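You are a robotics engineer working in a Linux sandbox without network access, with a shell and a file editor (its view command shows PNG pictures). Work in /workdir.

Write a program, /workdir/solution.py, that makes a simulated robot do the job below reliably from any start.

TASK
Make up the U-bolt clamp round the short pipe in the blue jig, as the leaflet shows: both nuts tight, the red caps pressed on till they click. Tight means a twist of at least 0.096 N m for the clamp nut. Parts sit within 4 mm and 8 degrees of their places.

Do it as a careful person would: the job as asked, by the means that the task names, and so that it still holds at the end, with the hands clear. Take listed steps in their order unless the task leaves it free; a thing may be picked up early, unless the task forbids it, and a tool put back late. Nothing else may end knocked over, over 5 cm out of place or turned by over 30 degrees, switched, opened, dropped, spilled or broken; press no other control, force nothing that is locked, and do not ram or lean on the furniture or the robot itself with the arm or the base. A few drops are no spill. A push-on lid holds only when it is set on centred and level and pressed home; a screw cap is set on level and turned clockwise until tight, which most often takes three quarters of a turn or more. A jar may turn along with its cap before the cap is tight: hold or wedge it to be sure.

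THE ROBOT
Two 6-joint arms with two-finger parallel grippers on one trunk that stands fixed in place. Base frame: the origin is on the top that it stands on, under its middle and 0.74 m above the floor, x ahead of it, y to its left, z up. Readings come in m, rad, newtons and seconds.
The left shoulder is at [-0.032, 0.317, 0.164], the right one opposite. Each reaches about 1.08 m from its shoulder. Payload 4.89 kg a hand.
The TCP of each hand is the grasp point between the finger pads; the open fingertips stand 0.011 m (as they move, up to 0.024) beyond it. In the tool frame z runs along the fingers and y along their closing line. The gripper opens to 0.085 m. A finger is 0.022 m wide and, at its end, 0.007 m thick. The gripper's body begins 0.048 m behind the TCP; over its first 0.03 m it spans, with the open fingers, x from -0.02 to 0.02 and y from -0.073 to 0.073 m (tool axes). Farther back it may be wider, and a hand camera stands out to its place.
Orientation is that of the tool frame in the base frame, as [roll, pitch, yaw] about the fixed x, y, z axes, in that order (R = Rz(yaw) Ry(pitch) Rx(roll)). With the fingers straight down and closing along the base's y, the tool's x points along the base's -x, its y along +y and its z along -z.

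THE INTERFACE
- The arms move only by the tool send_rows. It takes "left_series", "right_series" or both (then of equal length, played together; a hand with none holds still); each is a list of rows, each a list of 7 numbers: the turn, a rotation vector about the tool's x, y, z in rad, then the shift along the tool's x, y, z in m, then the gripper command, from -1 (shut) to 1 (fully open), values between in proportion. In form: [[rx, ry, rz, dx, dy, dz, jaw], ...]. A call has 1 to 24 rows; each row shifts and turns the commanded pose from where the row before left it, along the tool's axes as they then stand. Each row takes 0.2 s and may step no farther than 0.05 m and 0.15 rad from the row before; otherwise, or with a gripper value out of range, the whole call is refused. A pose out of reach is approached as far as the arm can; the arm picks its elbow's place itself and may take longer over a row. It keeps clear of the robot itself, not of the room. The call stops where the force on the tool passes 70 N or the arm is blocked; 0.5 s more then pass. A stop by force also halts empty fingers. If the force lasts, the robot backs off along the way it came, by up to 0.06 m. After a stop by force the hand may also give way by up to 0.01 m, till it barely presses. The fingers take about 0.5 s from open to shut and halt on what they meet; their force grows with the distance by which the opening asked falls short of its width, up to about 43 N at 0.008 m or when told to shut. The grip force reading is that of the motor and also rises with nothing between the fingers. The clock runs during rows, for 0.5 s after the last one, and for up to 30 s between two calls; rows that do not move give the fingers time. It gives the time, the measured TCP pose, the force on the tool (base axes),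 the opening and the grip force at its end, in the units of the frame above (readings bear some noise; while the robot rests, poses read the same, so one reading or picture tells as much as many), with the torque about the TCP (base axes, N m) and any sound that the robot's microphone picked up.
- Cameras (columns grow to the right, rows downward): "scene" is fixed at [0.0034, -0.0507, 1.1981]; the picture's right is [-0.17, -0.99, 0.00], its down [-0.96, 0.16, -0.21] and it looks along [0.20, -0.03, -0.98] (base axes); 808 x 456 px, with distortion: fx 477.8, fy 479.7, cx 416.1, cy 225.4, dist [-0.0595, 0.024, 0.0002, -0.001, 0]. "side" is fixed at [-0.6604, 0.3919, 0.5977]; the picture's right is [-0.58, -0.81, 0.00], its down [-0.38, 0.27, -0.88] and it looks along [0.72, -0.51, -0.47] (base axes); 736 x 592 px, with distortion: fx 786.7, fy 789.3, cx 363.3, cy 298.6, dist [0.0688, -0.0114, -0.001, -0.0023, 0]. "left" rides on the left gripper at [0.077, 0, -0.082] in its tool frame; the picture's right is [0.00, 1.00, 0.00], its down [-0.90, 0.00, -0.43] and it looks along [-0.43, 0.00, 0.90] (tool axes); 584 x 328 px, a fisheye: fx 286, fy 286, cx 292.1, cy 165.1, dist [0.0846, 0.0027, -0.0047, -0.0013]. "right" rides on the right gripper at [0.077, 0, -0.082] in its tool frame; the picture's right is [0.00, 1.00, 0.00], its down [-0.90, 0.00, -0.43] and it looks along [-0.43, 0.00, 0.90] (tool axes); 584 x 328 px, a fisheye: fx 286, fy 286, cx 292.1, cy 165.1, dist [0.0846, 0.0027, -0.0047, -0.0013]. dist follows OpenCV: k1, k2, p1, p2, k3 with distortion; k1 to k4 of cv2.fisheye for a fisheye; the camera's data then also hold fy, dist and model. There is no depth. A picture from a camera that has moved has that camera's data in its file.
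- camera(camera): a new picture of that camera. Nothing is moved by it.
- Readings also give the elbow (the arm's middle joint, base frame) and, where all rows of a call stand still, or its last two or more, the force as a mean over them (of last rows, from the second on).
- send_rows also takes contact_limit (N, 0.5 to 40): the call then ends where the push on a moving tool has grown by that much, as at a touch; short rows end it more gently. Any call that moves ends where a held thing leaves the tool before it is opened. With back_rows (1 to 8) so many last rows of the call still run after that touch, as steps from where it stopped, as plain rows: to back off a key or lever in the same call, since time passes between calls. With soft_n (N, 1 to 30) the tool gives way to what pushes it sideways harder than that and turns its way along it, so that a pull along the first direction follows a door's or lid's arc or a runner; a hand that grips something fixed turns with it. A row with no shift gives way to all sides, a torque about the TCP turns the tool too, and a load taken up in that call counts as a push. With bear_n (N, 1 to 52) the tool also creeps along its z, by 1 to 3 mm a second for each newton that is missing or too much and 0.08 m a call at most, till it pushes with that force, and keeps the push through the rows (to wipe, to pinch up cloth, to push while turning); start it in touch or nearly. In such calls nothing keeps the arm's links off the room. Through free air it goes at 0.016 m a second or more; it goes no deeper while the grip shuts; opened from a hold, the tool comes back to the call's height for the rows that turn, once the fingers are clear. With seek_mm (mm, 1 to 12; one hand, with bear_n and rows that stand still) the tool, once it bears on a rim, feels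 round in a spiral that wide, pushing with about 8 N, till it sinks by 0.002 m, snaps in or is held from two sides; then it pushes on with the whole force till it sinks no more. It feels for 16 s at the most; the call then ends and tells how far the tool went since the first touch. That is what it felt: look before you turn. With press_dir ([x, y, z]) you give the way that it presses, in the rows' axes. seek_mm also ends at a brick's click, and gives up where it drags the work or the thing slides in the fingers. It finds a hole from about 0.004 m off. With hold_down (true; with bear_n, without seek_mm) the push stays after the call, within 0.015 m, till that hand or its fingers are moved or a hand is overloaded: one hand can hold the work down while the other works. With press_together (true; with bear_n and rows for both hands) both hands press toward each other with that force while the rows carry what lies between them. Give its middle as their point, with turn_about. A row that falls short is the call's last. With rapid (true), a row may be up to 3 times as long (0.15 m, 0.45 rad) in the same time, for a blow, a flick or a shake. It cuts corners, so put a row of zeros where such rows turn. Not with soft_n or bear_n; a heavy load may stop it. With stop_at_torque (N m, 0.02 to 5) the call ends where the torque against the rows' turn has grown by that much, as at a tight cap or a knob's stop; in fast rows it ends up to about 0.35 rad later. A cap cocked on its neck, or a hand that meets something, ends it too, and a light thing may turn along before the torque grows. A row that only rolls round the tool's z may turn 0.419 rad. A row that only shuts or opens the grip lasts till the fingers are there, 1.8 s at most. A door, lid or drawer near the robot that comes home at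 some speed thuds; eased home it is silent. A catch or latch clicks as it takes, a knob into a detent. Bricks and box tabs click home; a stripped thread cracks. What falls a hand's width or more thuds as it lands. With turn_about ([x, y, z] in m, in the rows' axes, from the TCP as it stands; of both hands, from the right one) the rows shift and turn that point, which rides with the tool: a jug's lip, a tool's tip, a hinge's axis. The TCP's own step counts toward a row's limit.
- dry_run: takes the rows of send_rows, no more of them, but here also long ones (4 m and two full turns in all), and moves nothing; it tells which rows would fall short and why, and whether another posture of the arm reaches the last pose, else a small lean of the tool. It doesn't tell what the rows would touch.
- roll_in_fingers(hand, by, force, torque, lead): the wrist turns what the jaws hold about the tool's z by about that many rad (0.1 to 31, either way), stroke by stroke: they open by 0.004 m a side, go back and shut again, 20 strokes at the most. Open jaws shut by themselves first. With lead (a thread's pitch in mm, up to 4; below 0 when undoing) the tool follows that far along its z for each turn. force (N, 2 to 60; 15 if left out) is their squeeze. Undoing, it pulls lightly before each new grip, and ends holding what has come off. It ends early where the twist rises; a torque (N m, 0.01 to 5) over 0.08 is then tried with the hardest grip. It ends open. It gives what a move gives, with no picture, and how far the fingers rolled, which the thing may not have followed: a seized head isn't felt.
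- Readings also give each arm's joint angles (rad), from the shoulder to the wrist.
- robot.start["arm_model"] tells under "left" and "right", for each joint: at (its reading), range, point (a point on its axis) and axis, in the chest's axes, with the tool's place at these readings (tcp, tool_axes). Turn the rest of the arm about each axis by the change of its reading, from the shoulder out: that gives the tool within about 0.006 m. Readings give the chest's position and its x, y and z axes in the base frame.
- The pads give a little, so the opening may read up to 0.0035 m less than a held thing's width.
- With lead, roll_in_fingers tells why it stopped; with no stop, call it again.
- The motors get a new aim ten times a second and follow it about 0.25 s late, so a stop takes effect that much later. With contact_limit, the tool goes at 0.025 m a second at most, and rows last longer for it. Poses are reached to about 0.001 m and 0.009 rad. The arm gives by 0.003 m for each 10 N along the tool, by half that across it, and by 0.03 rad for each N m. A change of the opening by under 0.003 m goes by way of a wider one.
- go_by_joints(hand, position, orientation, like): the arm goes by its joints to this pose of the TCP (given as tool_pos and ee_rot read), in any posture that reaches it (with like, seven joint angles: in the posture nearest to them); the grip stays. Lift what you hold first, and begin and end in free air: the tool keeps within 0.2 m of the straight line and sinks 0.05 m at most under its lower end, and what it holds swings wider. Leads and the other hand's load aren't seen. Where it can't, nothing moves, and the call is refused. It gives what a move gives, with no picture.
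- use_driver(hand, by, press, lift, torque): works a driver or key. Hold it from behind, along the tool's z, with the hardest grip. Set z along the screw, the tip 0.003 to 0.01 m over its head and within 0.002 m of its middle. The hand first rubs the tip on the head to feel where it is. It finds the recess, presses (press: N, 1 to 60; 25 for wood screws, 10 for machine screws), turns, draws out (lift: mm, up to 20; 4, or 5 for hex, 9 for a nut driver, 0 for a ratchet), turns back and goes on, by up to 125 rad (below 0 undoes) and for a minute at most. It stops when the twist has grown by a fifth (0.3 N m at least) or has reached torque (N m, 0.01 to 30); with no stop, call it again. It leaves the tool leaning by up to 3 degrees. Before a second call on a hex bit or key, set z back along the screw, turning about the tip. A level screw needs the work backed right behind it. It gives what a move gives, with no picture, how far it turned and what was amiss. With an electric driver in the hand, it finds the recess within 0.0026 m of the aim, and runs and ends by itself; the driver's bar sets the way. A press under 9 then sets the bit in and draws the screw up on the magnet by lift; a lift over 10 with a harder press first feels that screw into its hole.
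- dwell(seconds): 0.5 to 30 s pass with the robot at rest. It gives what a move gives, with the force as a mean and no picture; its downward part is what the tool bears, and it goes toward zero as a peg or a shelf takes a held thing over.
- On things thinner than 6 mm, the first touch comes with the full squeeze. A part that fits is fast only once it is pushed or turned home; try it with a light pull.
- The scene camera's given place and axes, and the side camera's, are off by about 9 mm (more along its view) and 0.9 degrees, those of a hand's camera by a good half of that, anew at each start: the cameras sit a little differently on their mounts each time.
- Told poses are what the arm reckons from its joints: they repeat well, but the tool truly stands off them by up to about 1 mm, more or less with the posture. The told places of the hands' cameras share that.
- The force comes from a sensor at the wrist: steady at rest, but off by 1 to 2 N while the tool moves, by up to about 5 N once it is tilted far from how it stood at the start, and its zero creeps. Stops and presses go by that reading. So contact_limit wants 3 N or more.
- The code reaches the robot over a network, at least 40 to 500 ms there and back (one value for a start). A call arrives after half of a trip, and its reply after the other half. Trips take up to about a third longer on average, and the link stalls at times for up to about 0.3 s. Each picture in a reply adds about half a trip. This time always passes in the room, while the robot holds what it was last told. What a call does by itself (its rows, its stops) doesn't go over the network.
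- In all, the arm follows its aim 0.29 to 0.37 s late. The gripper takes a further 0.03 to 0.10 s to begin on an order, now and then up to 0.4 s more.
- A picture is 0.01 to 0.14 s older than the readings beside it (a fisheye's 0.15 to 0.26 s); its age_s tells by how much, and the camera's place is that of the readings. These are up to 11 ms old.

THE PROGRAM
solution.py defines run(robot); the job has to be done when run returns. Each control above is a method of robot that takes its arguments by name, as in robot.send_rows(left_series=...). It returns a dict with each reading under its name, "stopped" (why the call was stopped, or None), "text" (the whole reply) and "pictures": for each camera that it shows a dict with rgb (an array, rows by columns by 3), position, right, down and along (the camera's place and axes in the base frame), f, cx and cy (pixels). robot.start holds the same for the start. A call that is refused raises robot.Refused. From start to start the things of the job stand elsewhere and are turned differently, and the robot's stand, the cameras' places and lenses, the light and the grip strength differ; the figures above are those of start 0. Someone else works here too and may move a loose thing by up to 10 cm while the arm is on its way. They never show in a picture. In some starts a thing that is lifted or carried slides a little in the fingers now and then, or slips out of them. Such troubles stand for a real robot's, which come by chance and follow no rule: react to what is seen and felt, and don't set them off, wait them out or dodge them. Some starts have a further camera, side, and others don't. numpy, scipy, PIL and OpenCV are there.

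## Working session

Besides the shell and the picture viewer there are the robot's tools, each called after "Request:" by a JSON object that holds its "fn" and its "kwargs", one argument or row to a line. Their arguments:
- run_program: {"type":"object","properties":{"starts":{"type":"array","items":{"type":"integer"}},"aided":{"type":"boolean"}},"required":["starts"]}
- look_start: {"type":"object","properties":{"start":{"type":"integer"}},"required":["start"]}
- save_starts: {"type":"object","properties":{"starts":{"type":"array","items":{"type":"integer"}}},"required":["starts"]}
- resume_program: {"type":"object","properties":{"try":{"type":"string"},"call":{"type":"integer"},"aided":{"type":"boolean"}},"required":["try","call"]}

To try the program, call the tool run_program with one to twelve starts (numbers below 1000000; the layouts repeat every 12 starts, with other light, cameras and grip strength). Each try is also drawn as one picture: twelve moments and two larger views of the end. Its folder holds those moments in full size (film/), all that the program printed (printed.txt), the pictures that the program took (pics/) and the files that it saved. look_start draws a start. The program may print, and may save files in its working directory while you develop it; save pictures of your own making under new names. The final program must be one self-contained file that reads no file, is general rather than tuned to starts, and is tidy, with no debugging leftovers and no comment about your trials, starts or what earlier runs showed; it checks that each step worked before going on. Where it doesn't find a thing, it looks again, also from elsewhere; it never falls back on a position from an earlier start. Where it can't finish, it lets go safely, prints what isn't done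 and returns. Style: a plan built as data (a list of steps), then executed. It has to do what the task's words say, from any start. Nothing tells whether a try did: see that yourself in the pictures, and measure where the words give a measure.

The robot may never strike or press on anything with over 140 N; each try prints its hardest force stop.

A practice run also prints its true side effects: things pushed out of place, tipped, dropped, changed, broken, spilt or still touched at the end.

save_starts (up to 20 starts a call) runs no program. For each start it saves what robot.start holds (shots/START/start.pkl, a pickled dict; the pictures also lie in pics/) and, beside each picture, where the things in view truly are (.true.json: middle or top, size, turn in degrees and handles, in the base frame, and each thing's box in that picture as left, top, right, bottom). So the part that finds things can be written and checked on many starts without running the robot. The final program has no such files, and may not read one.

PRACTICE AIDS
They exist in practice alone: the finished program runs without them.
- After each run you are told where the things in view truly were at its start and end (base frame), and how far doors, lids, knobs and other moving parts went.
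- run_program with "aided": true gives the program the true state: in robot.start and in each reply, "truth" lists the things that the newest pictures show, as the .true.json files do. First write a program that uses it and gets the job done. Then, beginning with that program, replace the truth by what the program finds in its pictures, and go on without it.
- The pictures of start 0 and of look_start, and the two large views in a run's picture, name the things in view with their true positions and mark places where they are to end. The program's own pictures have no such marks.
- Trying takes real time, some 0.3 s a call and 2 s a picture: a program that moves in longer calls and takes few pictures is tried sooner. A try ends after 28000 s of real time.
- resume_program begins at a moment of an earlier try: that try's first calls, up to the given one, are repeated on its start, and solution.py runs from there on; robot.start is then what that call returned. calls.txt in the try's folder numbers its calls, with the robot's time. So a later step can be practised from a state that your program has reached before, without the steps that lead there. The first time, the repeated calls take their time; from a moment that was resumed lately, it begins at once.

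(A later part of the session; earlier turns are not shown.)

```bash
cd /workdir && cat src/f_bench.py
```

```text
# ---------------------------------------------------------------- the bench

OVERVIEW_HEIGHT, SEARCH_HEIGHT = 0.37, 0.2
NARROW = 0.004


class Bench:
    """The two arms, and what is known of the things in front of them."""

    def __init__(self, robot):
        self.robot, self.reply = robot, robot.start
        self.arms = [Arm(self, hand) for hand in HANDS]
        self.things, self.mounted, self.last_seen, self.tumbled = [], {}, {}, set()
        self.failed, self.clicked = [], False

    @property
    def working_arm(self):
        return min(self.arms, key=lambda arm: arm.parked)

    def known(self, kind):
        return [thing for thing in self.things if thing.kind is kind]

    @property
    def everything(self):
        return self.things + list(self.mounted.values())

    def missing(self, kind):
        loads = [arm.load for arm in self.arms if arm.load]
        return sum(thing.kind is kind for thing in self.everything + loads) < kind.count

    def solids(self, *without):
        return [solid for thing in self.everything if thing not in without for solid in thing.solids]

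    def lose(self, thing, place):
        self.last_seen[thing.kind] = place
        self.tumbled.add(thing.kind)

    @property
    def middle(self):
        return next((jig.pose[:3, 3] for jig in self.known(JIG)), 0.15 * X - 0.1 * Y)

    def grid(self, step):
        """Points all over the work area, which lies round the jig."""
        ticks = np.arange(-0.24 + step / 2, 0.33, step), np.arange(-0.45 + step / 2, 0.52, step)
        return self.middle + corners(*ticks, [0])

    def space(self, arm, opening, travelling=False, without=(), other=None):
        """The arm's obstacles. On a journey it also keeps above whatever may have been moved."""
        x, y, _ = self.middle
        room = [beyond(Y, y + 0.615), beyond(X, x + 0.45),
                hull(corners((x - 0.02, 1), (-1.5, y - 0.53), (0, 0.27))),
                hull(corners((-0.1, 1), (-1.5, y - 0.53), (0, 0.06)))]
        room += next((leaflet.solids for leaflet in self.known(LEAFLET)),
                     [hull(corners((0.25, 1), (-0.6, 0.6), (0, 0.28)))])
        other = PARKED[arm.other.hand] if other is None else other
        capsules = np.vstack([MAST, arm_capsules(arm.other.hand, other)])
        balls = hand_balls(opening)
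        if not travelling:
            things = self.solids(*without) + [beyond(-Z, 0.004)]
            return Space(arm.hand, balls, capsules, room, things, 0.5 * MM, 0.007)
        things = [beyond(-Z, -0.1 if self.missing(HOLDER) else -0.05),
                  hull(self.middle + corners((-0.042, 0.042), (-0.046, 0.046), (0, 0.1)))]
        things += [solid for kind in (UBOLT, PIPE) for t in self.known(kind) for solid in t.solids]
        if arm.load:
            points = carry(arm.grip, arm.load.kind.shape.vertices)
            balls = np.vstack([balls, np.insert(points[::len(points) // 50 + 1], 3, 0, axis=1)])
        return Space(arm.hand, balls, capsules, room, things, 0.012, 0.03)

    def match(self, view, thing, screens):
        """Fit a thing that rests near its pose; there is no support if the colour is wrong."""
        kind = thing.kind
        spin = 0 if kind.folds == ROUND and abs(thing.pose[2, 2]) > 0.9 else 0.005 / kind.radius
        starts = around(thing.pose, 0.003) + [moved(thing.pose, turn=spin * Z)]
        pose, backing = best_fit(view, kind.shape, starts, [0.004, 0.004, 0, 0, 0, spin], screens)
        return Thing(kind, pose, backing * view.coloured(kind, pose, screens))

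    def review(self, view, kinds=LOOSE):
        """Bring what is known up to date with a picture."""
        for thing in [thing for thing in self.things if thing.kind in kinds]:
            if view.displays(thing, self.hiding(thing), 0.65):
                find = self.match(view, thing, self.solids(thing))
                if find.support > 0.75 * thing.kind.support:
                    thing.pose, thing.support = find.pose, find.support
                else:
                    self.forget(thing)
        edge_map = functools.cache(lambda count: view.edge_map(self.solids()))
        for kind in filter(self.missing, kinds):
            guesses = self.guesses(view, kind, edge_map(len(self.things)))
            finds = [self.match(view, guess, self.solids()) for guess in guesses]
            for find in sorted(finds, key=lambda find: -find.support):
                if (find.support > kind.support and self.missing(kind)
                        and self.plausible(view, find) and self.laden(view, find)):
                    self.things = [thing for thing in self.things if not clash(thing, find)] + [find]

    def forget(self, thing):
        self.things.remove(thing)
        self.last_seen[thing.kind] = thing.centre

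    def hiding(self, thing):
        """The solids that may hide a thing, apart from those of its own stand."""
        stands = [other for other in self.things if other.kind.bears(thing.kind)]
        return self.solids(thing, *stands)

    def plausible(self, view, find):
        """A find has its colour, is in plain sight, and stands in nothing that is surer than it."""
        surer = [thing for thing in self.everything
                 if thing.kind not in LOOSE or thing.support >= min(find.support, 0.7)]
        return (view.coloured(find.kind, find.pose, self.solids())
                and view.displays(find, self.hiding(find), 0.78)
                and not any(clash(thing, find) for thing in surer))

    def laden(self, view, stand):
        """Whether a stand shows one of the parts that must still be on it, if there are any."""
        parts = [Thing(kind, stand.pose @ frame(place)) for kind, place in stand.kind.carries
                 if self.missing(kind) and kind not in self.tumbled]
        finds = [self.match(view, part, self.solids() + stand.solids) for part in parts]
        return not parts or any(find.support > find.kind.support for find in finds)

    def guesses(self, view, kind, edge_map):
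        """Likely places of such a thing: on the stand made for it, or anywhere on the bench."""
        sources = [[thing.pose @ frame(place) for thing in self.things
                    for carried, place in thing.kind.carries if carried is kind]]
        if kind in self.tumbled or not any(stand.bears(kind) for stand in LOOSE):
            tumbles = (0,) + (kind.tumbles if kind in self.tumbled else ())
            sources += [view.proposals(edge_map, kind.shape, kind.lies(tumble), self.grid(0.07))
                        for tumble in tumbles]
        for poses in sources:
            finds = (Thing(kind, pose) for pose in poses)
            yield from itertools.islice((find for find in finds if self.plausible(view, find)), 3)

    def lookouts(self, height):
        """Poses from which either hand can look at the bench."""
        tools = np.array([over(place, height, yaw, 0.25)
                          for place in self.grid(0.1) for yaw in turns(4)])
        for arm in self.arms:
            joints = backward(arm.hand, tools)
            for row in np.flatnonzero(self.space(arm, NARROW, True).clearance(joints) > 0):
                yield Sight(arm, tools[row], arm.screens(tools[row], NARROW, joints[row]))

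    def search(self, kinds, enough, near=None, looks=14, height=SEARCH_HEIGHT):
        """Look where most is left unseen, again and again, till enough has been found."""
        if enough():
            return True
        spots = self.grid(0.035)
        odds = 0.2 + np.exp(-(length(spots - self.middle) / 0.35) ** 2)
        if near is not None:
            odds += 40 * np.exp(-(length((spots - near)[:, :2]) / 0.11) ** 2)
        sights, solids = list(self.lookouts(height)), self.solids()
        cover = np.array([sight.covers(spots, solids) for sight in sights])
        for _ in range(min(looks, len(sights))):
            effort = np.array([sight.arm.effort(sight.tool)[0] for sight in sights])
            best = (cover @ odds / (6 + effort)).argmax()
            arm = sights[best].arm
            arm.opening = NARROW
            arm.travel(sights[best].tool)
            self.review(arm.look(), kinds)
            if enough():
                return True
            odds[cover[best]] *= 0.15
            cover[best] = False
        return False

    def jig_lookouts(self, arm):
        """Poses that show the jig from all round, and in different parts of the picture."""
        space, tools = replace(self.space(arm, FULLY_OPEN, True), berth=0.015), []
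        for yaw, side in zip(turns(4), (1, 1, -1, -1)):
            options = [over(self.middle, 0.14, yaw) @ frame((-0.025, side * aside, 0))
                       for aside in (0.06, -0.06, 0)]
            tools += [tool for tool in options if space.clearance_at(tool)[0] > 0][:1 + (yaw == PI)]
        return tools

    def calibrate(self, arm):
        """Learn how the camera sits on the hand, and the jig's pose; returns the views taken."""
        jig, tools, arm.opening = self.known(JIG)[0], self.jig_lookouts(arm), FULLY_OPEN
        if len(tools) < 3:
            raise Setback(f'the {arm.hand} hand cannot get over the jig')
        views = []
        for tool in sorted(tools, key=lambda tool: backward(arm.hand, tool)[0, 5]):
            arm.travel(tool)
            views.append(arm.look())
        arm.jig = jig.pose = adjust_mount(arm, views, JIG.shape, jig.pose)
        return views
```

```bash
cd /workdir && cat src/g_handling.py src/h_task.py
```

```text
# ---------------------------------------------------------------- handling

CARRY_HEIGHT, HOVER_HEIGHT, STAND_OFF = 0.122, 0.15, 0.045
STUD_HEIGHT, UBOLT_SEAT = 0.096, frame(0.007 * Z)


@dataclass
class Grasp:
    """A way to take a thing: the tool's pose (hold) in the frame of the thing, spun about z."""
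    arm: Arm
    thing: Thing
    spin: float
    hold: np.ndarray
    plain: bool
    roomy: bool

    @property
    def tool(self):
        return self.thing.pose @ turned(Z, self.spin) @ self.hold

    @property
    def opening(self):
        return self.thing.kind.width + (0.017 if self.roomy else 0.008)

    @property
    def hover(self):
        return max(HOVER_HEIGHT, self.tool[2, 3] + STAND_OFF + 0.03)

    def possible(self):
        arm, near = self.arm, moved(self.tool, STAND_OFF * Z)
        if not arm.can_descend(self.tool, self.opening, [self.thing], self.roomy):
            return False
        sight = Sight(arm, near, arm.screens(near, self.opening, backward(arm.hand, near)[0]))
        return sight.displays(self.thing, arm.bench.hiding(self.thing), 0.7)


def hold_on(kind, tilt=0.0, aside=0.0):
    x, z, depth = np.array(kind.hold) * MM
    return over((x, 0), z, 0, tilt) @ frame((aside, 0, depth - fingertip(kind.width)))


def holds(thing):
    """Ways to hold a thing, each with its cost: tilted, off centre or shallow ones cost more."""
    kind = thing.kind
    tips = corners((-0.011, 0.011), [0], [fingertip(kind.width)])
    for spin, tilt, aside in itertools.product(
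            turns(kind.folds), np.arange(-4, 5) * PI / 16, (0, -0.004, 0.004, -0.008, 0.008)):
        hold = hold_on(kind, tilt, aside)
        tool = thing.pose @ turned(Z, spin) @ hold
        if tool[2, 2] < -0.65 and abs(tool[2, 1]) < 0.1:
            short = max(0.5 * MM - carry(tool, tips)[:, 2].min(), 0) / -tool[2, 2]
            plain = kind is UBOLT or not (tilt or aside)
            if short < (kind.hold[2] - 0.5) * MM:
                cost = 30 * (not plain) + 40 * tilt ** 2 + 800 * abs(aside) + 4000 * short
                yield cost, spin, hold @ frame(-short * Z), plain


def choose_grasp(bench, step):
    """The cheapest possible grasp of a part for this step, unlike any that has failed."""
    options = []
    for thing in bench.known(step.kind):
        for (cost, *way), arm in itertools.product(holds(thing), bench.arms):
            tool = Grasp(arm, thing, *way, True).tool
            cost += arm.effort(tool)[0] + 25 * max(length(tool[:3, 3] - arm_root(arm.hand)) - 0.5, 0)
            for shift, turn in (difference(tool, failed) for failed in bench.failed):
                cost += 45 * np.exp(-length(shift) / 0.012 - length(turn * (5, 5, 0.5)))
            if np.isfinite(cost):
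                options += [(cost + 12 * (not roomy), Grasp(arm, thing, *way, roomy))
                            for roomy in (True, False)]
    for _, grasp in sorted(options, key=lambda option: option[0]):
        if grasp.possible() and (not grasp.plain or seats(grasp.arm, step, grasp.hold)):
            return grasp
    for thing in bench.known(step.kind):
        bench.forget(thing)
    raise Setback(f'neither hand can get at the {step.kind.name}')


def seats(arm, step, hold):
    """The poses of the step's seat that the arm can reach with this hold, the nearest first."""
    poses = [arm.jig @ step.seat @ turned(Z, yaw) for yaw in turns(2)]
    work = [*arm.bench.known(JIG), *arm.bench.mounted.values()]
    poses = [pose for pose in poses if arm.can_descend(pose @ hold, step.kind.width + 0.012, work)]
    return sorted(poses, key=lambda pose: arm.effort(pose @ hold)[0])


def pick_up(grasp):
    """Come down on a thing, looking twice on the way, grip it and lift it."""
    arm, thing, bench = grasp.arm, grasp.thing, grasp.arm.bench
    arm.opening = grasp.opening
    bench.failed.append(grasp.tool)
    arm.travel(at_height(grasp.tool, grasp.hover))
    for _ in range(2):
        bench.review(arm.look())
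        if thing not in bench.things:
            bench.failed.pop()
            raise Setback(f'the {thing.kind.name} is not where it was seen')
        if arm.feel(moved(grasp.tool, STAND_OFF * Z), 5):
            raise Setback(f'something is in the way to the {thing.kind.name}')
    arm.settle(moved(grasp.tool, (STAND_OFF - 0.005) * Z))
    if arm.feel(grasp.tool) and arm.tool[2, 3] > grasp.tool[2, 3] + 0.002:
        raise Setback(f'the fingers met something over the {thing.kind.name}')
    arm.jaws(0)
    if abs(arm.read('opening') - thing.kind.width) > 0.002:
        bench.forget(thing)
        raise Setback(f'the fingers did not close squarely on the {thing.kind.name}')
    bench.failed.pop()
    bench.things.remove(thing)
    arm.load, arm.grip = Thing(thing.kind, thing.pose @ turned(Z, grasp.spin)), inverse(grasp.hold)
    arm.glide(moved(arm.aim, 0.02 * Z), 0.006)
    arm.rise(carrying(arm, arm.load.pose)[2, 3])


def carrying(arm, pose, height=CARRY_HEIGHT):
    """The tool's pose that holds the load over this pose, with its underside at this height."""
    underside = carry(pose, arm.load.kind.shape.vertices)[:, 2].min()
    return moved(pose, (height - underside) * Z) @ inverse(arm.grip)


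def measure_grip(arm, view):
    """See how the load sits in the fingers now."""
    kind, axes = arm.load.kind, view.tool[:3, :3]
    starts = [view.tool @ frame(shift) @ arm.grip
              for shift in corners((0, -0.002, 0.002), [0], (0, 0.002))]
    slack = [0.003, 0.0003, 0.0015, 0, 0.04, 0]
    pose, backing = best_fit(view, kind.shape, starts, slack, axes=axes)
    if backing > 0.35:
        arm.grip = inverse(view.tool) @ pose


def measure_studs(arm, view):
    """How the U-bolt's tips stand off their place, as a motion; it has some play in the jig."""
    upright = arm.jig @ UBOLT_SEAT
    screens = arm.load.kind.shape.solids_at(view.tool @ arm.grip)
    screens += [solid for thing in arm.bench.mounted.values() if thing.kind in (NUT, CAP)
                for solid in thing.solids]
    pose, backing = best_fit(view, STUD_TIPS, around(upright, 0.0012),
                             [0.001, 0.002, 0, 0, 0, 0.02], screens, reaches=(3, 2, 1.5))
    return pose @ inverse(upright) if backing > 0.4 else np.eye(4)


def free_place(arm):
    """A clear place on the bench where the load can be stood, and taken again from above."""
    bench, kind, start = arm.bench, arm.load.kind, arm.load.centre
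    spots = bench.grid(0.025)
    room = solid_distances(spots + 0.004 * Z, bench.solids()).min(1)
    spots = spots[(room > kind.radius + 0.012) & (spots[:, 0] > 0.1)]
    for spot in sorted(spots, key=lambda spot: length(spot - bench.middle) + length(spot - start)):
        poses = np.array([frame(spot, yaw * Z) for yaw in turns(12)])
        for pose in poses[arm.effort(poses @ inverse(arm.grip)).argsort()]:
            if all(arm.can_descend(pose @ hold, kind.width + 0.025, roomy=True)
                   for hold in (inverse(arm.grip), hold_on(kind))):
                return pose
    raise Setback(f'there is no free place for the {kind.name}')


def put_down(arm, pose):
    kind = arm.load.kind
    arm.travel(carrying(arm, pose))
    measure_grip(arm, arm.look())
    arm.feel(moved(pose, 0.012 * Z) @ inverse(arm.grip))
    arm.feel(moved(pose, -0.004 * Z) @ inverse(arm.grip), 3, 0.0015)
    if (arm.tool @ arm.grip)[2, 3] > pose[2, 3] + 0.006:
        raise Setback(f'something is under the {kind.name}')
    arm.bench.things.append(Thing(kind, pose))
    arm.release(kind.width + 0.012)
    arm.rise(HOVER_HEIGHT)


def fetch(bench, step):
    """Get the step's part into a hand, upright; an awkward one goes by way of a free place."""
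    kind = step.kind
    for _ in range(6):
        arm = next((arm for arm in bench.arms if arm.load), None)
        if arm and arm.ready:
            return arm
        if arm:
            put_down(arm, free_place(arm))
        elif bench.search(LOOSE, lambda: bench.known(kind), bench.last_seen.get(kind)):
            grasp = choose_grasp(bench, step)
            grasp.arm.ready = grasp.plain
            pick_up(grasp)
        else:
            bench.tumbled.add(kind)
            raise Setback(f'no {kind.name} is to be seen')
    raise Setback(f'the {kind.name} could not be taken upright')


# ---------------------------------------------------------------- the job

ATTEMPTS = 8
PITCH = 1.75 * MM
NUT_HOME, NUT_HEIGHT, CAP_HEIGHT = 0.0745, 0.01, 0.0146
SNUG, TIGHT = 0.07, 0.18
POKES = np.array([(0, 0), (1.2, 0), (-1.2, 0), (0, 1.2), (0, -1.2), (2.4, 0), (-2.4, 0)]) * MM


@dataclass(eq=False)
class Step:
    """One step of the job. place is where its part sits (mm) and yaw its turn, in the jig's frame."""
    name: str
    action: object
    kind: Kind = None
    place: tuple = (0, 0, 0)
    yaw: float = 0.0

    @property
    def seat(self):
        return frame(np.array(self.place) * MM, self.yaw * Z)


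def find_jig(bench, step):
    for arm in bench.arms:
        if not arm.parked:
            arm.rise(OVERVIEW_HEIGHT)
    fixtures = LEAFLET, JIG
    if not bench.search(fixtures, lambda: not any(map(bench.missing, fixtures)),
                        bench.middle + 0.15 * X, height=OVERVIEW_HEIGHT):
        raise Setback('the jig or the leaflet is not to be seen')
    for arm in sorted(bench.arms, key=lambda arm: arm.parked):
        if arm.jig is None:
            for view in bench.calibrate(arm):
                bench.review(view)


def find_parts(bench, step):
    bench.search(LOOSE, lambda: not any(map(bench.missing, LOOSE)))
    absent = [kind.name for kind in LOOSE if kind.hold and bench.missing(kind)]
    if absent:
        raise Setback('not to be seen: ' + ', '.join(absent))


def mount(bench, step):
    if step not in bench.mounted:
        insert(fetch(bench, step), step)
    inspect(bench, step)


def insert(arm, step):
    """Line the load up by sight, and feel it down onto its seat."""
    kind, seat = step.kind, nearest_seat(arm, step, inverse(arm.grip))
    sidestep = frame(0.03 * Y * (kind in (PIPE, SADDLE)))
    arm.travel(carrying(arm, seat) @ sidestep)
    view = arm.look()
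    measure_grip(arm, view)
    if kind is not UBOLT:
        seat = measure_studs(arm, view) @ seat
    arm.glide(carrying(arm, seat))
    arm.bench.clicked = False
    force, pace = (6, 0.004) if kind.radius > 0.03 else (3, 0.0015)
    for poke in POKES:
        aim = moved(seat, (*poke, 0))
        arm.settle(carrying(arm, aim, STUD_HEIGHT + 0.006))
        arm.feel(moved(aim, -0.004 * Z) @ inverse(arm.grip), force, pace)
        if (arm.tool @ arm.grip)[2, 3] < seat[2, 3] + 0.0045:
            arm.bench.mounted[step] = Thing(kind, aim)
            arm.release(kind.width + 0.012)
            arm.rise(HOVER_HEIGHT)
            return
        arm.glide(carrying(arm, aim, STUD_HEIGHT + 0.006), 0.01)
    raise Setback(f'the {kind.name} does not go down onto its seat')


def nearest_seat(arm, step, hold):
    for seat in seats(arm, step, hold):
        return seat
    raise Setback(f'the {arm.hand} hand cannot reach the place of the {step.kind.name}')


def inspect(bench, step):
    """Look, from several sides if need be, whether the step's part lies on its seat."""
    arm, thing = bench.working_arm, bench.mounted[step]
    arm.opening = FULLY_OPEN
    for tool in sorted(bench.jig_lookouts(arm), key=lambda tool: arm.effort(tool)[0]):
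        arm.travel(tool)
        slack = [0.002, 0.002, 0.001, 0, 0, 0 if thing.kind.folds == ROUND else 0.05]
        pose, backing = best_fit(arm.look(), thing.kind.shape, around(thing.pose, 0.0015), slack,
                                 bench.solids(thing), reaches=(3, 2, 1.5))
        if backing > 0.42 and length(difference(pose, arm.jig @ step.seat)[0]) < 0.004:
            return
    del bench.mounted[step]
    bench.lose(thing, thing.centre)
    raise Setback(f'the {thing.kind.name} does not lie on its seat')


def stand_over(bench, step, opening):
    """Bring the empty hand over the step's stud; returns the arm and its pose there."""
    arm = bench.working_arm
    tool = at_height(nearest_seat(arm, step, hold_on(step.kind)) @ DOWN, HOVER_HEIGHT)
    arm.opening = opening
    arm.travel(tool)
    return arm, tool


def screw(bench, step, torque, stroke, calls):
    """Turn a nut till the twist reaches the torque, then feel whether it is right down."""
    arm, tool = stand_over(bench, step, NUT.width + 0.012)
    reach = fingertip(NUT.width)
    working = at_height(tool, NUT_HOME + 0.0015 + PITCH * stroke / (2 * PI) + reach)
    for _ in range(calls):
        arm.settle(at_height(tool, STUD_HEIGHT + 0.003 + reach))
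        if arm.feel(working) and arm.tool[2, 3] > working[2, 3] + 0.002:
            raise Setback('the fingers do not go down beside the nut')
        if arm.roll(stroke, torque, PITCH):
            break
    else:
        raise Setback('the nut does not come tight')
    arm.glide(at_height(arm.aim, NUT_HOME + NUT_HEIGHT + 0.003 + reach))
    arm.jaws(NUT.width - 0.0045)
    high = arm.read('opening') > NUT.width - 0.0025
    arm.jaws(NUT.width + 0.012)
    arm.rise(HOVER_HEIGHT)
    if high:
        raise Setback('the nut binds before it is down')


def run_down(bench, step):
    screw(bench, step, SNUG, stroke=14, calls=5)


def tighten(bench, step):
    screw(bench, step, TIGHT, stroke=4, calls=2)


def press_cap(bench, step):
    """Press on the cap with the shut fingertips till its click is heard."""
    arm, tool = stand_over(bench, step, 0.001)
    top = step.seat[2, 3] + CAP_HEIGHT + fingertip(0.001)
    for force in (12, 20, 30):
        arm.settle(at_height(tool, top + 0.006))
        arm.feel(at_height(tool, top - 0.005), 3, 0.0015)
        arm.send([arm.aim] * 8, bear_n=force)
        if bench.clicked:
            arm.rise(HOVER_HEIGHT)
            return
    raise Setback('the cap does not click')


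def stand_back(bench, step):
    for arm in bench.arms:
        arm.park()
    if not all(arm.parked for arm in bench.arms):
        raise Setback('a hand is not clear')


PLAN = [
    Step('find the jig', find_jig),
    Step('find the parts', find_parts),
    Step('stand the U-bolt in the jig', mount, UBOLT, (0, 0, 7)),
    Step('lay the pipe between its legs', mount, PIPE, (0, 0, 20.5)),
    Step('put the saddle over the legs', mount, SADDLE, (0, 0, 55), PI / 2),
    Step('put on the left washer', mount, WASHER, (0, 28, 71.5)),
    Step('put on the right washer', mount, WASHER, (0, -28, 71.5)),
    Step('put on the left nut', mount, NUT, (0, 28, 85)),
    Step('run the left nut down', run_down, NUT, (0, 28, 85)),
    Step('put on the right nut', mount, NUT, (0, -28, 85)),
    Step('run the right nut down', run_down, NUT, (0, -28, 85)),
    Step('tighten the left nut', tighten, NUT, (0, 28, 74.5)),
    Step('tighten the right nut', tighten, NUT, (0, -28, 74.5)),
    Step('check that the left nut is still tight', tighten, NUT, (0, 28, 74.5)),
    Step('put on the left cap', mount, CAP, (0, 28, 88)),
    Step('press the left cap till it clicks', press_cap, CAP, (0, 28, 88)),
    Step('put on the right cap', mount, CAP, (0, -28, 88)),
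    Step('press the right cap till it clicks', press_cap, CAP, (0, -28, 88)),
    Step('clear the hands', stand_back),
]


def back_off(bench):
    """Let go of whatever is not properly held, and draw the hands up out of the work."""
    for arm in bench.arms:
        if arm.load:
            arm.rise(carrying(arm, arm.aim @ arm.grip)[2, 3])
        elif arm.aim[2, 3] < HOVER_HEIGHT:
            arm.release(arm.opening or arm.read('opening') + 0.008)
            arm.rise(HOVER_HEIGHT)


def give_up(bench, step):
    """Put back what is in a hand, and clear the hands."""
    for arm in bench.arms:
        if arm.load:
            put_down(arm, arm.load.pose)
    stand_back(bench, step)


def carry_out(bench, step):
    for attempt in range(ATTEMPTS):
        try:
            if attempt:
                back_off(bench)
            step.action(bench, step)
            return True
        except Setback as setback:
            print(f'{step.name}: {setback}')
    return False


def run(robot):
    bench = Bench(robot)
    for done, step in enumerate(PLAN):
        if not carry_out(bench, step):
            carry_out(bench, Step('let go', give_up))
            print('Not done: ' + '; '.join(step.name for step in PLAN[done:-1] or [step]))
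            return
    print('The clamp is made up: both nuts are tight and both caps have clicked.')
```

```bash
cd /workdir && cat dev/ed.py dev/harness.py dev/off.py dev/dims.py; cat /tmp/t5.py; ls runs dev
```

```text
def sub(f,a,b):
    s=open(f).read(); assert a in s,(f,a); open(f,'w').write(s.replace(a,b,1))
def between(f,a,b,new):
    s=open(f).read(); i=s.index(a); j=s.index(b,i); open(f,'w').write(s[:i]+new+s[j:])
G,S,V,M,A,B,H,T=('/workdir/src/'+n+'.py' for n in 'a_geometry b_shapes c_vision d_motion e_arm f_bench g_handling h_task'.split())
# development only: logs calls, saves views, compares with the layout's true places
import pickle,time,sys,os,glob
sys.path.insert(0,'/workdir/dev'); import lay
np.set_printoptions(precision=4,suppress=True,linewidth=200)
NAMES={'U-bolt':'u-bolt','pipe':'short pipe','washer':'clamp washer','nut':'clamp nut','cap':'red thread cap','holder':'black holder'}
class Dev: n=0; log=None; truth=None; t0=time.time()
def log(*a):
    if Dev.log is None: Dev.log=open('log.txt','w')
    print(*a,file=Dev.log,flush=True)
def stack():
    f=sys._getframe(2); names=[]
    while f and f.f_code.co_name!='run': names.append(f.f_code.co_name); f=f.f_back
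    return '<'.join([n for n in names if n not in('send','call')][:3])
_call,_look,_pic,_match=Arm.call,Arm.look,Arm.picture,Bench.match
def call(s,control,**kw):
    Dev.n+=1; r=_call(s,control,**kw)
    extra={k:v for k,v in r.items() if not k.startswith(('left_','right_','chest','stopped','head')) and 'joints allow' not in k and k not in('t','text','pictures','truth','arm_model')}
    log(f'#{Dev.n}',stack(),s.hand[0],r['t'],f'cpu{time.process_time():.0f}',(s.tool[:3,3]*1000).round(1),'F',s.read('contact_force'),'op',s.read('opening'),s.read('grasp_force'),'TOUCH' if 'as much as was asked' in (r['stopped'] or '') else r['stopped'] or '',extra or '')
    return r
def picture(s):
    Dev.n+=1; r=s.bench.robot.camera(camera=s.hand); Dev.truth=r.get('truth'); Dev.pic=r['pictures'][s.hand]; return Dev.pic
def look(s):
    v=_look(s); v.n=Dev.n; b=s.bench; tag=stack().split('<')[0]
    pickle.dump(dict(Dev.pic,tool=v.tool,hand=s.hand,opening=s.read('opening'),joints=s.joints,truth=Dev.truth,mount=s.mount,grip=s.grip,load=s.load and s.load.kind.name,jig=s.jig,
        things=[(t.kind.name,t.pose) for t in b.things],mounted=[(t.kind.name,t.pose) for t in b.mounted.values()]),open(f'v{Dev.n:03d}_{tag}.pkl','wb'))
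    pickle.dump({a.hand:(a.mount,a.jig) for a in b.arms},open('cal.pkl','wb'))
    log(f'#{Dev.n} look',stack())
    return v
def near(kind,c):
    T=[t for t in Dev.truth or [] if t['name']==NAMES.get(kind.name,kind.name)]
    return min(T,key=lambda t:length(t['centre']-c)) if T else None
def match(s,view,thing,screens):
    f=_match(s,view,thing,screens); t=near(f.kind,f.centre); keep=thing in s.things
    if keep or f.support>.4: log(f"    {'keep' if keep else 'scan'} v{view.n} {f.kind.name} {(f.centre[:2]*1000).round(1)} {f.support:.2f}",f"err {length((t['centre']-f.centre)[:2])*1000:.1f}" if t else '')
    return f
_best=best_fit
def best_fit(view,shape,guesses,*a,**k):
    pose,sup=_best(view,shape,guesses,*a,**k); fr=sys._getframe(1); who=fr.f_code.co_name
    if who in('measure_grip','measure_studs','inspect'):
        A=view.tool[:3,:3].T if who=='measure_grip' else np.eye(3); sh,tu=difference(guesses[0],pose); kind=next((k for k in LOOSE if k.shape is shape),UBOLT)
        V=kind.shape.vertices; c=carry(pose,(V.min(0)+V.max(0))/2); t=near(kind,c)
        log(f'    FIT {who} v{view.n} {kind.name} {sup:.2f} d',(A@sh*1000).round(1),np.degrees(A@tu).round(1),*(['true-fit',(A@(t['centre']-c)*1000).round(1),'tilt',t['tilt']] if t else []))
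        if who=='inspect' and Dev.truth: log('    TRUE',' '.join(f"{t['name'].split()[-1]}{np.round((t['centre']-view.arm.jig[:3,3])*1000).astype(int).tolist()}t{t['tilt']}" for t in Dev.truth if 'centre' in t and length((t['centre']-view.arm.jig[:3,3])[:2])<.06))
    return pose,sup
def setback(s,*a): Exception.__init__(s,*a); log('SETBACK',*a)
Setback.__init__=setback
_carry=carry_out
def carry_out(b,step):
    log('STEP',step.name,f'#{Dev.n}'); return _carry(b,step)
_pick=pick_up
def pick_up(g):
    log('GRASP',g.thing.kind.name,g.arm.hand,'plain' if g.plain else 'relay','roomy' if g.roomy else 'tight',(g.tool[:3,3]*1000).round(0),g.tool[:3,2].round(2)); return _pick(g)
Arm.call,Arm.look,Arm.picture,Bench.match=call,look,picture,match
# offline helpers on saved views
import glob,pickle,sys,time,os
sys.path.insert(0,'/workdir/dev'); import lay
for f in sorted(glob.glob('/workdir/src/*.py')): exec(compile(open(f).read(),f,'exec'))
np.set_printoptions(precision=3,suppress=True,linewidth=220)
NAMES={'U-bolt':'u-bolt','pipe':'short pipe','washer':'clamp washer','nut':'clamp nut','cap':'red thread cap','holder':'black holder'}
KINDS={k.name:k for k in LOOSE+(JIG,LEAFLET)}
class FakeArm(Arm):
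    def __init__(s,hand): s.hand=hand; s.load=None
    @property
    def other(s): return FakeArm('left' if s.hand=='right' else 'right')
def load(f,arms=None):
    p=pickle.load(open(f,'rb')); arms={} if arms is None else arms
    if p['hand'] not in arms:
        a=arms[p['hand']]=FakeArm(p['hand']); a.lens=p; a.mount=p['mount']; a.told_mount=inverse(p['tool'])@Arm.camera_pose(p)
    a=arms[p['hand']]; v=View(a,p['tool'],a.screens(p['tool'],p['opening'],p['joints']),p['rgb']); v.p=p; v.f=f; v.name=f.split('/')[-2].replace('start','')+'/'+f.split('/')[-1][1:4]; return v
def startno(d): return int(d.split('start')[1].split('/')[0].split('_')[0])
def truejig(d):
    l=startno(d)%12; return frame((.14,-.03,0) if l==0 else (.19,-.03,0) if l in(3,5,10) else (.19,-.08,0))
def truepose(t):
    return frame([*t['centre'][:2],max(0,t['foot_top_z'][0]) if t['name']!='short pipe' else t['centre'][2]-.021],Z*(np.radians(t['yaw'])+(0 if t['name']=='saddle' else PI/2)))
def truths(v): return [Thing(k,truepose(t)) for k in LOOSE for t in v.p['truth'] or [] if t['name']==NAMES.get(k.name,k.name)]
def zoom(view,centre,items=(),half=32,k=6,screens=(),text=''):
    c=np.round(view.project(np.array(centre))).astype(int); o=c-half
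    im=cv2.warpAffine(view.p['rgb'][...,::-1],np.array([[k,0,-k*o[0]+(k-1)/2],[0,k,-k*o[1]+(k-1)/2]]),(2*half*k,)*2,flags=cv2.INTER_CUBIC)
    for shape,pose in items:
        pts,_=view.outline(shape,pose,screens)
        for u in view.project(carry(pose,pts)): cv2.circle(im,tuple(np.round((u-o+.5)*k-.5).astype(int).tolist()),1,(0,255,0),-1)
    cv2.putText(im,view.name+' '+text,(3,12),0,0.42,(0,255,255),1)
    return im
def sheet(ims,cols,name='/tmp/m.png'):
    ims=list(ims)
    while len(ims)%cols: ims.append(ims[0]*0)
    cv2.imwrite(name,np.vstack([np.hstack(ims[i:i+cols]) for i in range(0,len(ims),cols)]))
def survey_views(pattern='01[34]_*'):
    M=pickle.load(open('/workdir/dev/mounts.pkl','rb'))
    for d in sorted(glob.glob('/workdir/runs/'+pattern)):
        arms={}
        for f in sorted(glob.glob(d+'/v*.pkl')):
            v=load(f,arms)
            if (d,v.arm.hand) in M and v.tool[2,3]<.3:
                v.arm.mount=M[d,v.arm.hand]; v.T=truths(v); v.fixed=[Thing(JIG,truejig(d))]+[Thing(LEAFLET,p) for n,p in v.p['things'] if n=='leaflet']; yield v
def others(v,t): return [s for o in v.T+v.fixed if o is not t for s in o.solids]
exec(open('/workdir/dev/off.py').read())
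MAKE={'nut1':(lambda h,a,b,c,d,e:Shape().bore((0,0,h),a,h-d,c).ring((0,0,h),b,count=24).loop(circle((0,0,.5),e,count=6),2.7).rod((0,0,0),(0,0,8.6),e,6).rod((0,0,8),(0,0,h),b),[11,6.1,9.3,5.4,1,10.9]),
 'nut2':(lambda h,a,b,e:Shape().ring((0,0,h),a).ring((0,0,h),b,count=24).loop(circle((0,0,.5),e,count=6),2.7).rod((0,0,0),(0,0,8.6),e,6).rod((0,0,8),(0,0,h),b),[11,6.1,9.3,10.9]),
 'nut3':(lambda h,a,b,e:Shape().ring((0,0,h),a).loop(circle((0,0,h-b),e,count=6),2.7).loop(circle((0,0,.5),e,count=6),2.7).rod((0,0,0),(0,0,9.6),e,6),[11,6.1,.3,10.9]),
'nut':(lambda a,b,c,d,e,f:Shape().bore((0,0,10),a,d,c).ring((0,0,10),b,count=24).loop(circle((0,0,f),e,count=6),2.7).rod((0,0,0),(0,0,8.6),e,6).rod((0,0,8),(0,0,10),b),[6.1,9.3,5.4,9.3,10.8,.7]),
 'washer':(lambda a,b,c:Shape().bore((0,0,2.5),a,c,a).ring((0,0,2.5),b,count=28).ring((0,0,2.5-c),b,count=20).rod((0,0,0),(0,0,2.5),12,16),[6.5,12,2.5]),
 'cap':(lambda a,b,c,d:Shape().bar((0,0,0),(0,0,c),a,3).ring((0,0,c),b).ring((0,0,0),d),[7.9,7.6,14.6,7.9])}
k=KINDS[sys.argv[1].strip('1234')]; make,p=MAKE[sys.argv[1]]; p=np.array(p,float); H={'nut':.01,'washer':.0025,'cap':.015}[k.name]; obs=[]
for f in sorted(glob.glob('/workdir/runs/015*/v*')):
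    if not('pick_up' in f or 'insert' in f): continue
    v=load(f)
    for t in v.p['truth']:
        if t['name']==NAMES[k.name] and t['tilt']<4 and length(t['centre']-v.tool[:3,3])<(.04 if v.p['load'] else .15) and (v.p['load'] or t['centre'][2]<.04):
            P=v.tool@inverse(hold_on(k)) if v.p['load'] else truepose(t)
            if v.p['load']: P[:3,3]=t['centre']-Z*H/2
            if v.displays(Thing(k,P),[],.7): obs.append((v,P,bool(v.p['load'])))
print(k.name,len(obs),sum(o[2] for o in obs))
def score(sh,show=False,z=0):
    R=[fit(v,sh,P,[.002,.002,z*h,0,0,.2*(k is NUT and not h)],reaches=(3,2,1.5)) for v,P,h in obs]
    S=[]
    for (v,_,_),(P,_) in zip(obs,R): m=v.matches(sh,P,1.5); S.append((m[3]*np.exp(-(misfit(v,P,m)/.7)**2)).mean())
    if show:
        D=np.array([v.tool[:3,:3].T@(Q-P)[:3,3]*1000 for (v,P,h),(Q,s) in zip(obs,R)]); h=np.array([o[2] for o in obs]); s=np.array([r[1] for r in R])
        for m,n in((h,'hand'),(~h,'table')): print('  ',n,'z',z,'mean',D[m].mean(0).round(2),'sd',D[m].std(0).round(2),'support',np.percentile(s[m],[0,10,50]).round(2))
        print('   yaw sd',np.degrees(np.sqrt(np.mean([difference(P,Q)[1][2]**2 for (v,P,h),(Q,s) in zip(obs,R) if not h]))))
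    return np.mean(S)
best=score(make(*p),True); print(sys.argv[1],best)
for step in(.3,.15):
    for i in range(len(p)):
        for sg in(-1,1):
            while True:
                q=p.copy(); q[i]+=sg*step; s=score(make(*q))
                if s<=best+.001: break
                p,best=q,s
print(p,best); score(make(*p),True)
exec(open('/workdir/dev/off.py').read())
for d in sorted(glob.glob('/workdir/runs/'+sys.argv[1])):
    print(d[-11:]); last={}; prev=None
    for f in sorted(glob.glob(d+'/v*.pkl')):
        p=pickle.load(open(f,'rb')); T=[t for t in p['truth'] if 'centre' in t]
        if p['load']:
            k=KINDS[p['load']]; t=[t for t in T if t['name']==NAMES.get(k.name,k.name) and length(t['centre']-p['tool'][:3,3])<.08]
            V=k.shape.vertices; c=carry(inverse(hold_on(k)),(V.min(0)+V.max(0))/2)
            if t: print('  ',f.split('/')[-1][:4],k.name,((carry(inverse(p['tool']),t[0]['centre'])-c)*1000).round(1),'tilt',t[0]['tilt'],'yaw',round((t[0]['yaw']-np.degrees(np.arctan2(p['tool'][1,1],p['tool'][0,1]))+45)%90-45) if k.radius>.03 else '',end=';')
    print()
dev:
__pycache__
base.py
cam.py
dims.py
ed.py
feas.py
harness.py
kin.py
lay.py
mech.py
mont.py
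mounts.pkl
off.py
scan_eval.py
survey.py

runs:
002_start10
003_start0
004_start0
005_start0
006_start2
007_start7
008_start7
009_start7
010_start7
011_start7
012_start20
013_start20
013_start21
013_start22
013_start23
014_start21
014_start23
014_start24
014_start25
014_start26
014_start27
014_start28
014_start29
014_start30
014_start31
014_start32
014_start34
015_start20
015_start21
015_start28
015_start31
```

```bash
cd /workdir && ls runs/015_start31 | head -30; wc runs/015_start31/log.txt; grep -n -E "STEP|SETBACK" runs/015_start31/log.txt | head -80; cat runs/015_start31/printed.txt | tail -20
```

```text
cal.pkl
calls.txt
film
film.png
log.txt
pics
printed.txt
solution.py
v008_search.pkl
v011_calibrate.pkl
v013_calibrate.pkl
v015_calibrate.pkl
v017_calibrate.pkl
v019_calibrate.pkl
v024_calibrate.pkl
v026_calibrate.pkl
v028_calibrate.pkl
v030_calibrate.pkl
v032_calibrate.pkl
v034_search.pkl
v036_search.pkl
v038_search.pkl
v040_search.pkl
v042_pick_up.pkl
v044_pick_up.pkl
v055_insert.pkl
v062_inspect.pkl
v064_pick_up.pkl
v066_pick_up.pkl
v077_insert.pkl
  656  8519 51438 runs/015_start31/log.txt
1:STEP find the jig #2
78:STEP find the parts #32
111:STEP stand the U-bolt in the jig #40
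146:STEP lay the pipe between its legs #62
185:STEP put the saddle over the legs #89
220:STEP put on the left washer #114
286:SETBACK the washer does not go down onto its seat
308:STEP put on the right washer #183
374:STEP put on the left nut #239
404:STEP run the left nut down #260
410:SETBACK the right arm fell short
427:STEP put on the right nut #281
434:SETBACK the nut is not where it was seen
481:STEP run the right nut down #319
503:STEP tighten the left nut #340
515:STEP tighten the right nut #351
524:STEP check that the left nut is still tight #359
536:STEP put on the left cap #370
567:STEP press the left cap till it clicks #393
576:STEP put on the right cap #401
601:SETBACK the cap slipped out of the fingers
618:SETBACK neither hand can get at the cap
627:SETBACK neither hand can get at the cap
632:SETBACK neither hand can get at the cap
638:SETBACK neither hand can get at the cap
643:SETBACK neither hand can get at the cap
648:SETBACK neither hand can get at the cap
653:SETBACK neither hand can get at the cap
654:STEP let go #443
solution.py:504: RuntimeWarning: Mean of empty slice.
  scores.append(edge_map[(layer % DIRECTIONS, *cells.astype(int).T)].mean(0))
numpy/_core/_methods.py:136: RuntimeWarning: invalid value encountered in divide
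  ret = um.true_divide(
put on the left washer: the washer does not go down onto its seat
run the left nut down: the right arm fell short
put on the right nut: the nut is not where it was seen
put on the right cap: the cap slipped out of the fingers
put on the right cap: neither hand can get at the cap
put on the right cap: neither hand can get at the cap
put on the right cap: neither hand can get at the cap
put on the right cap: neither hand can get at the cap
put on the right cap: neither hand can get at the cap
put on the right cap: neither hand can get at the cap
put on the right cap: neither hand can get at the cap
Not done: put on the right cap; press the right cap till it clicks
```

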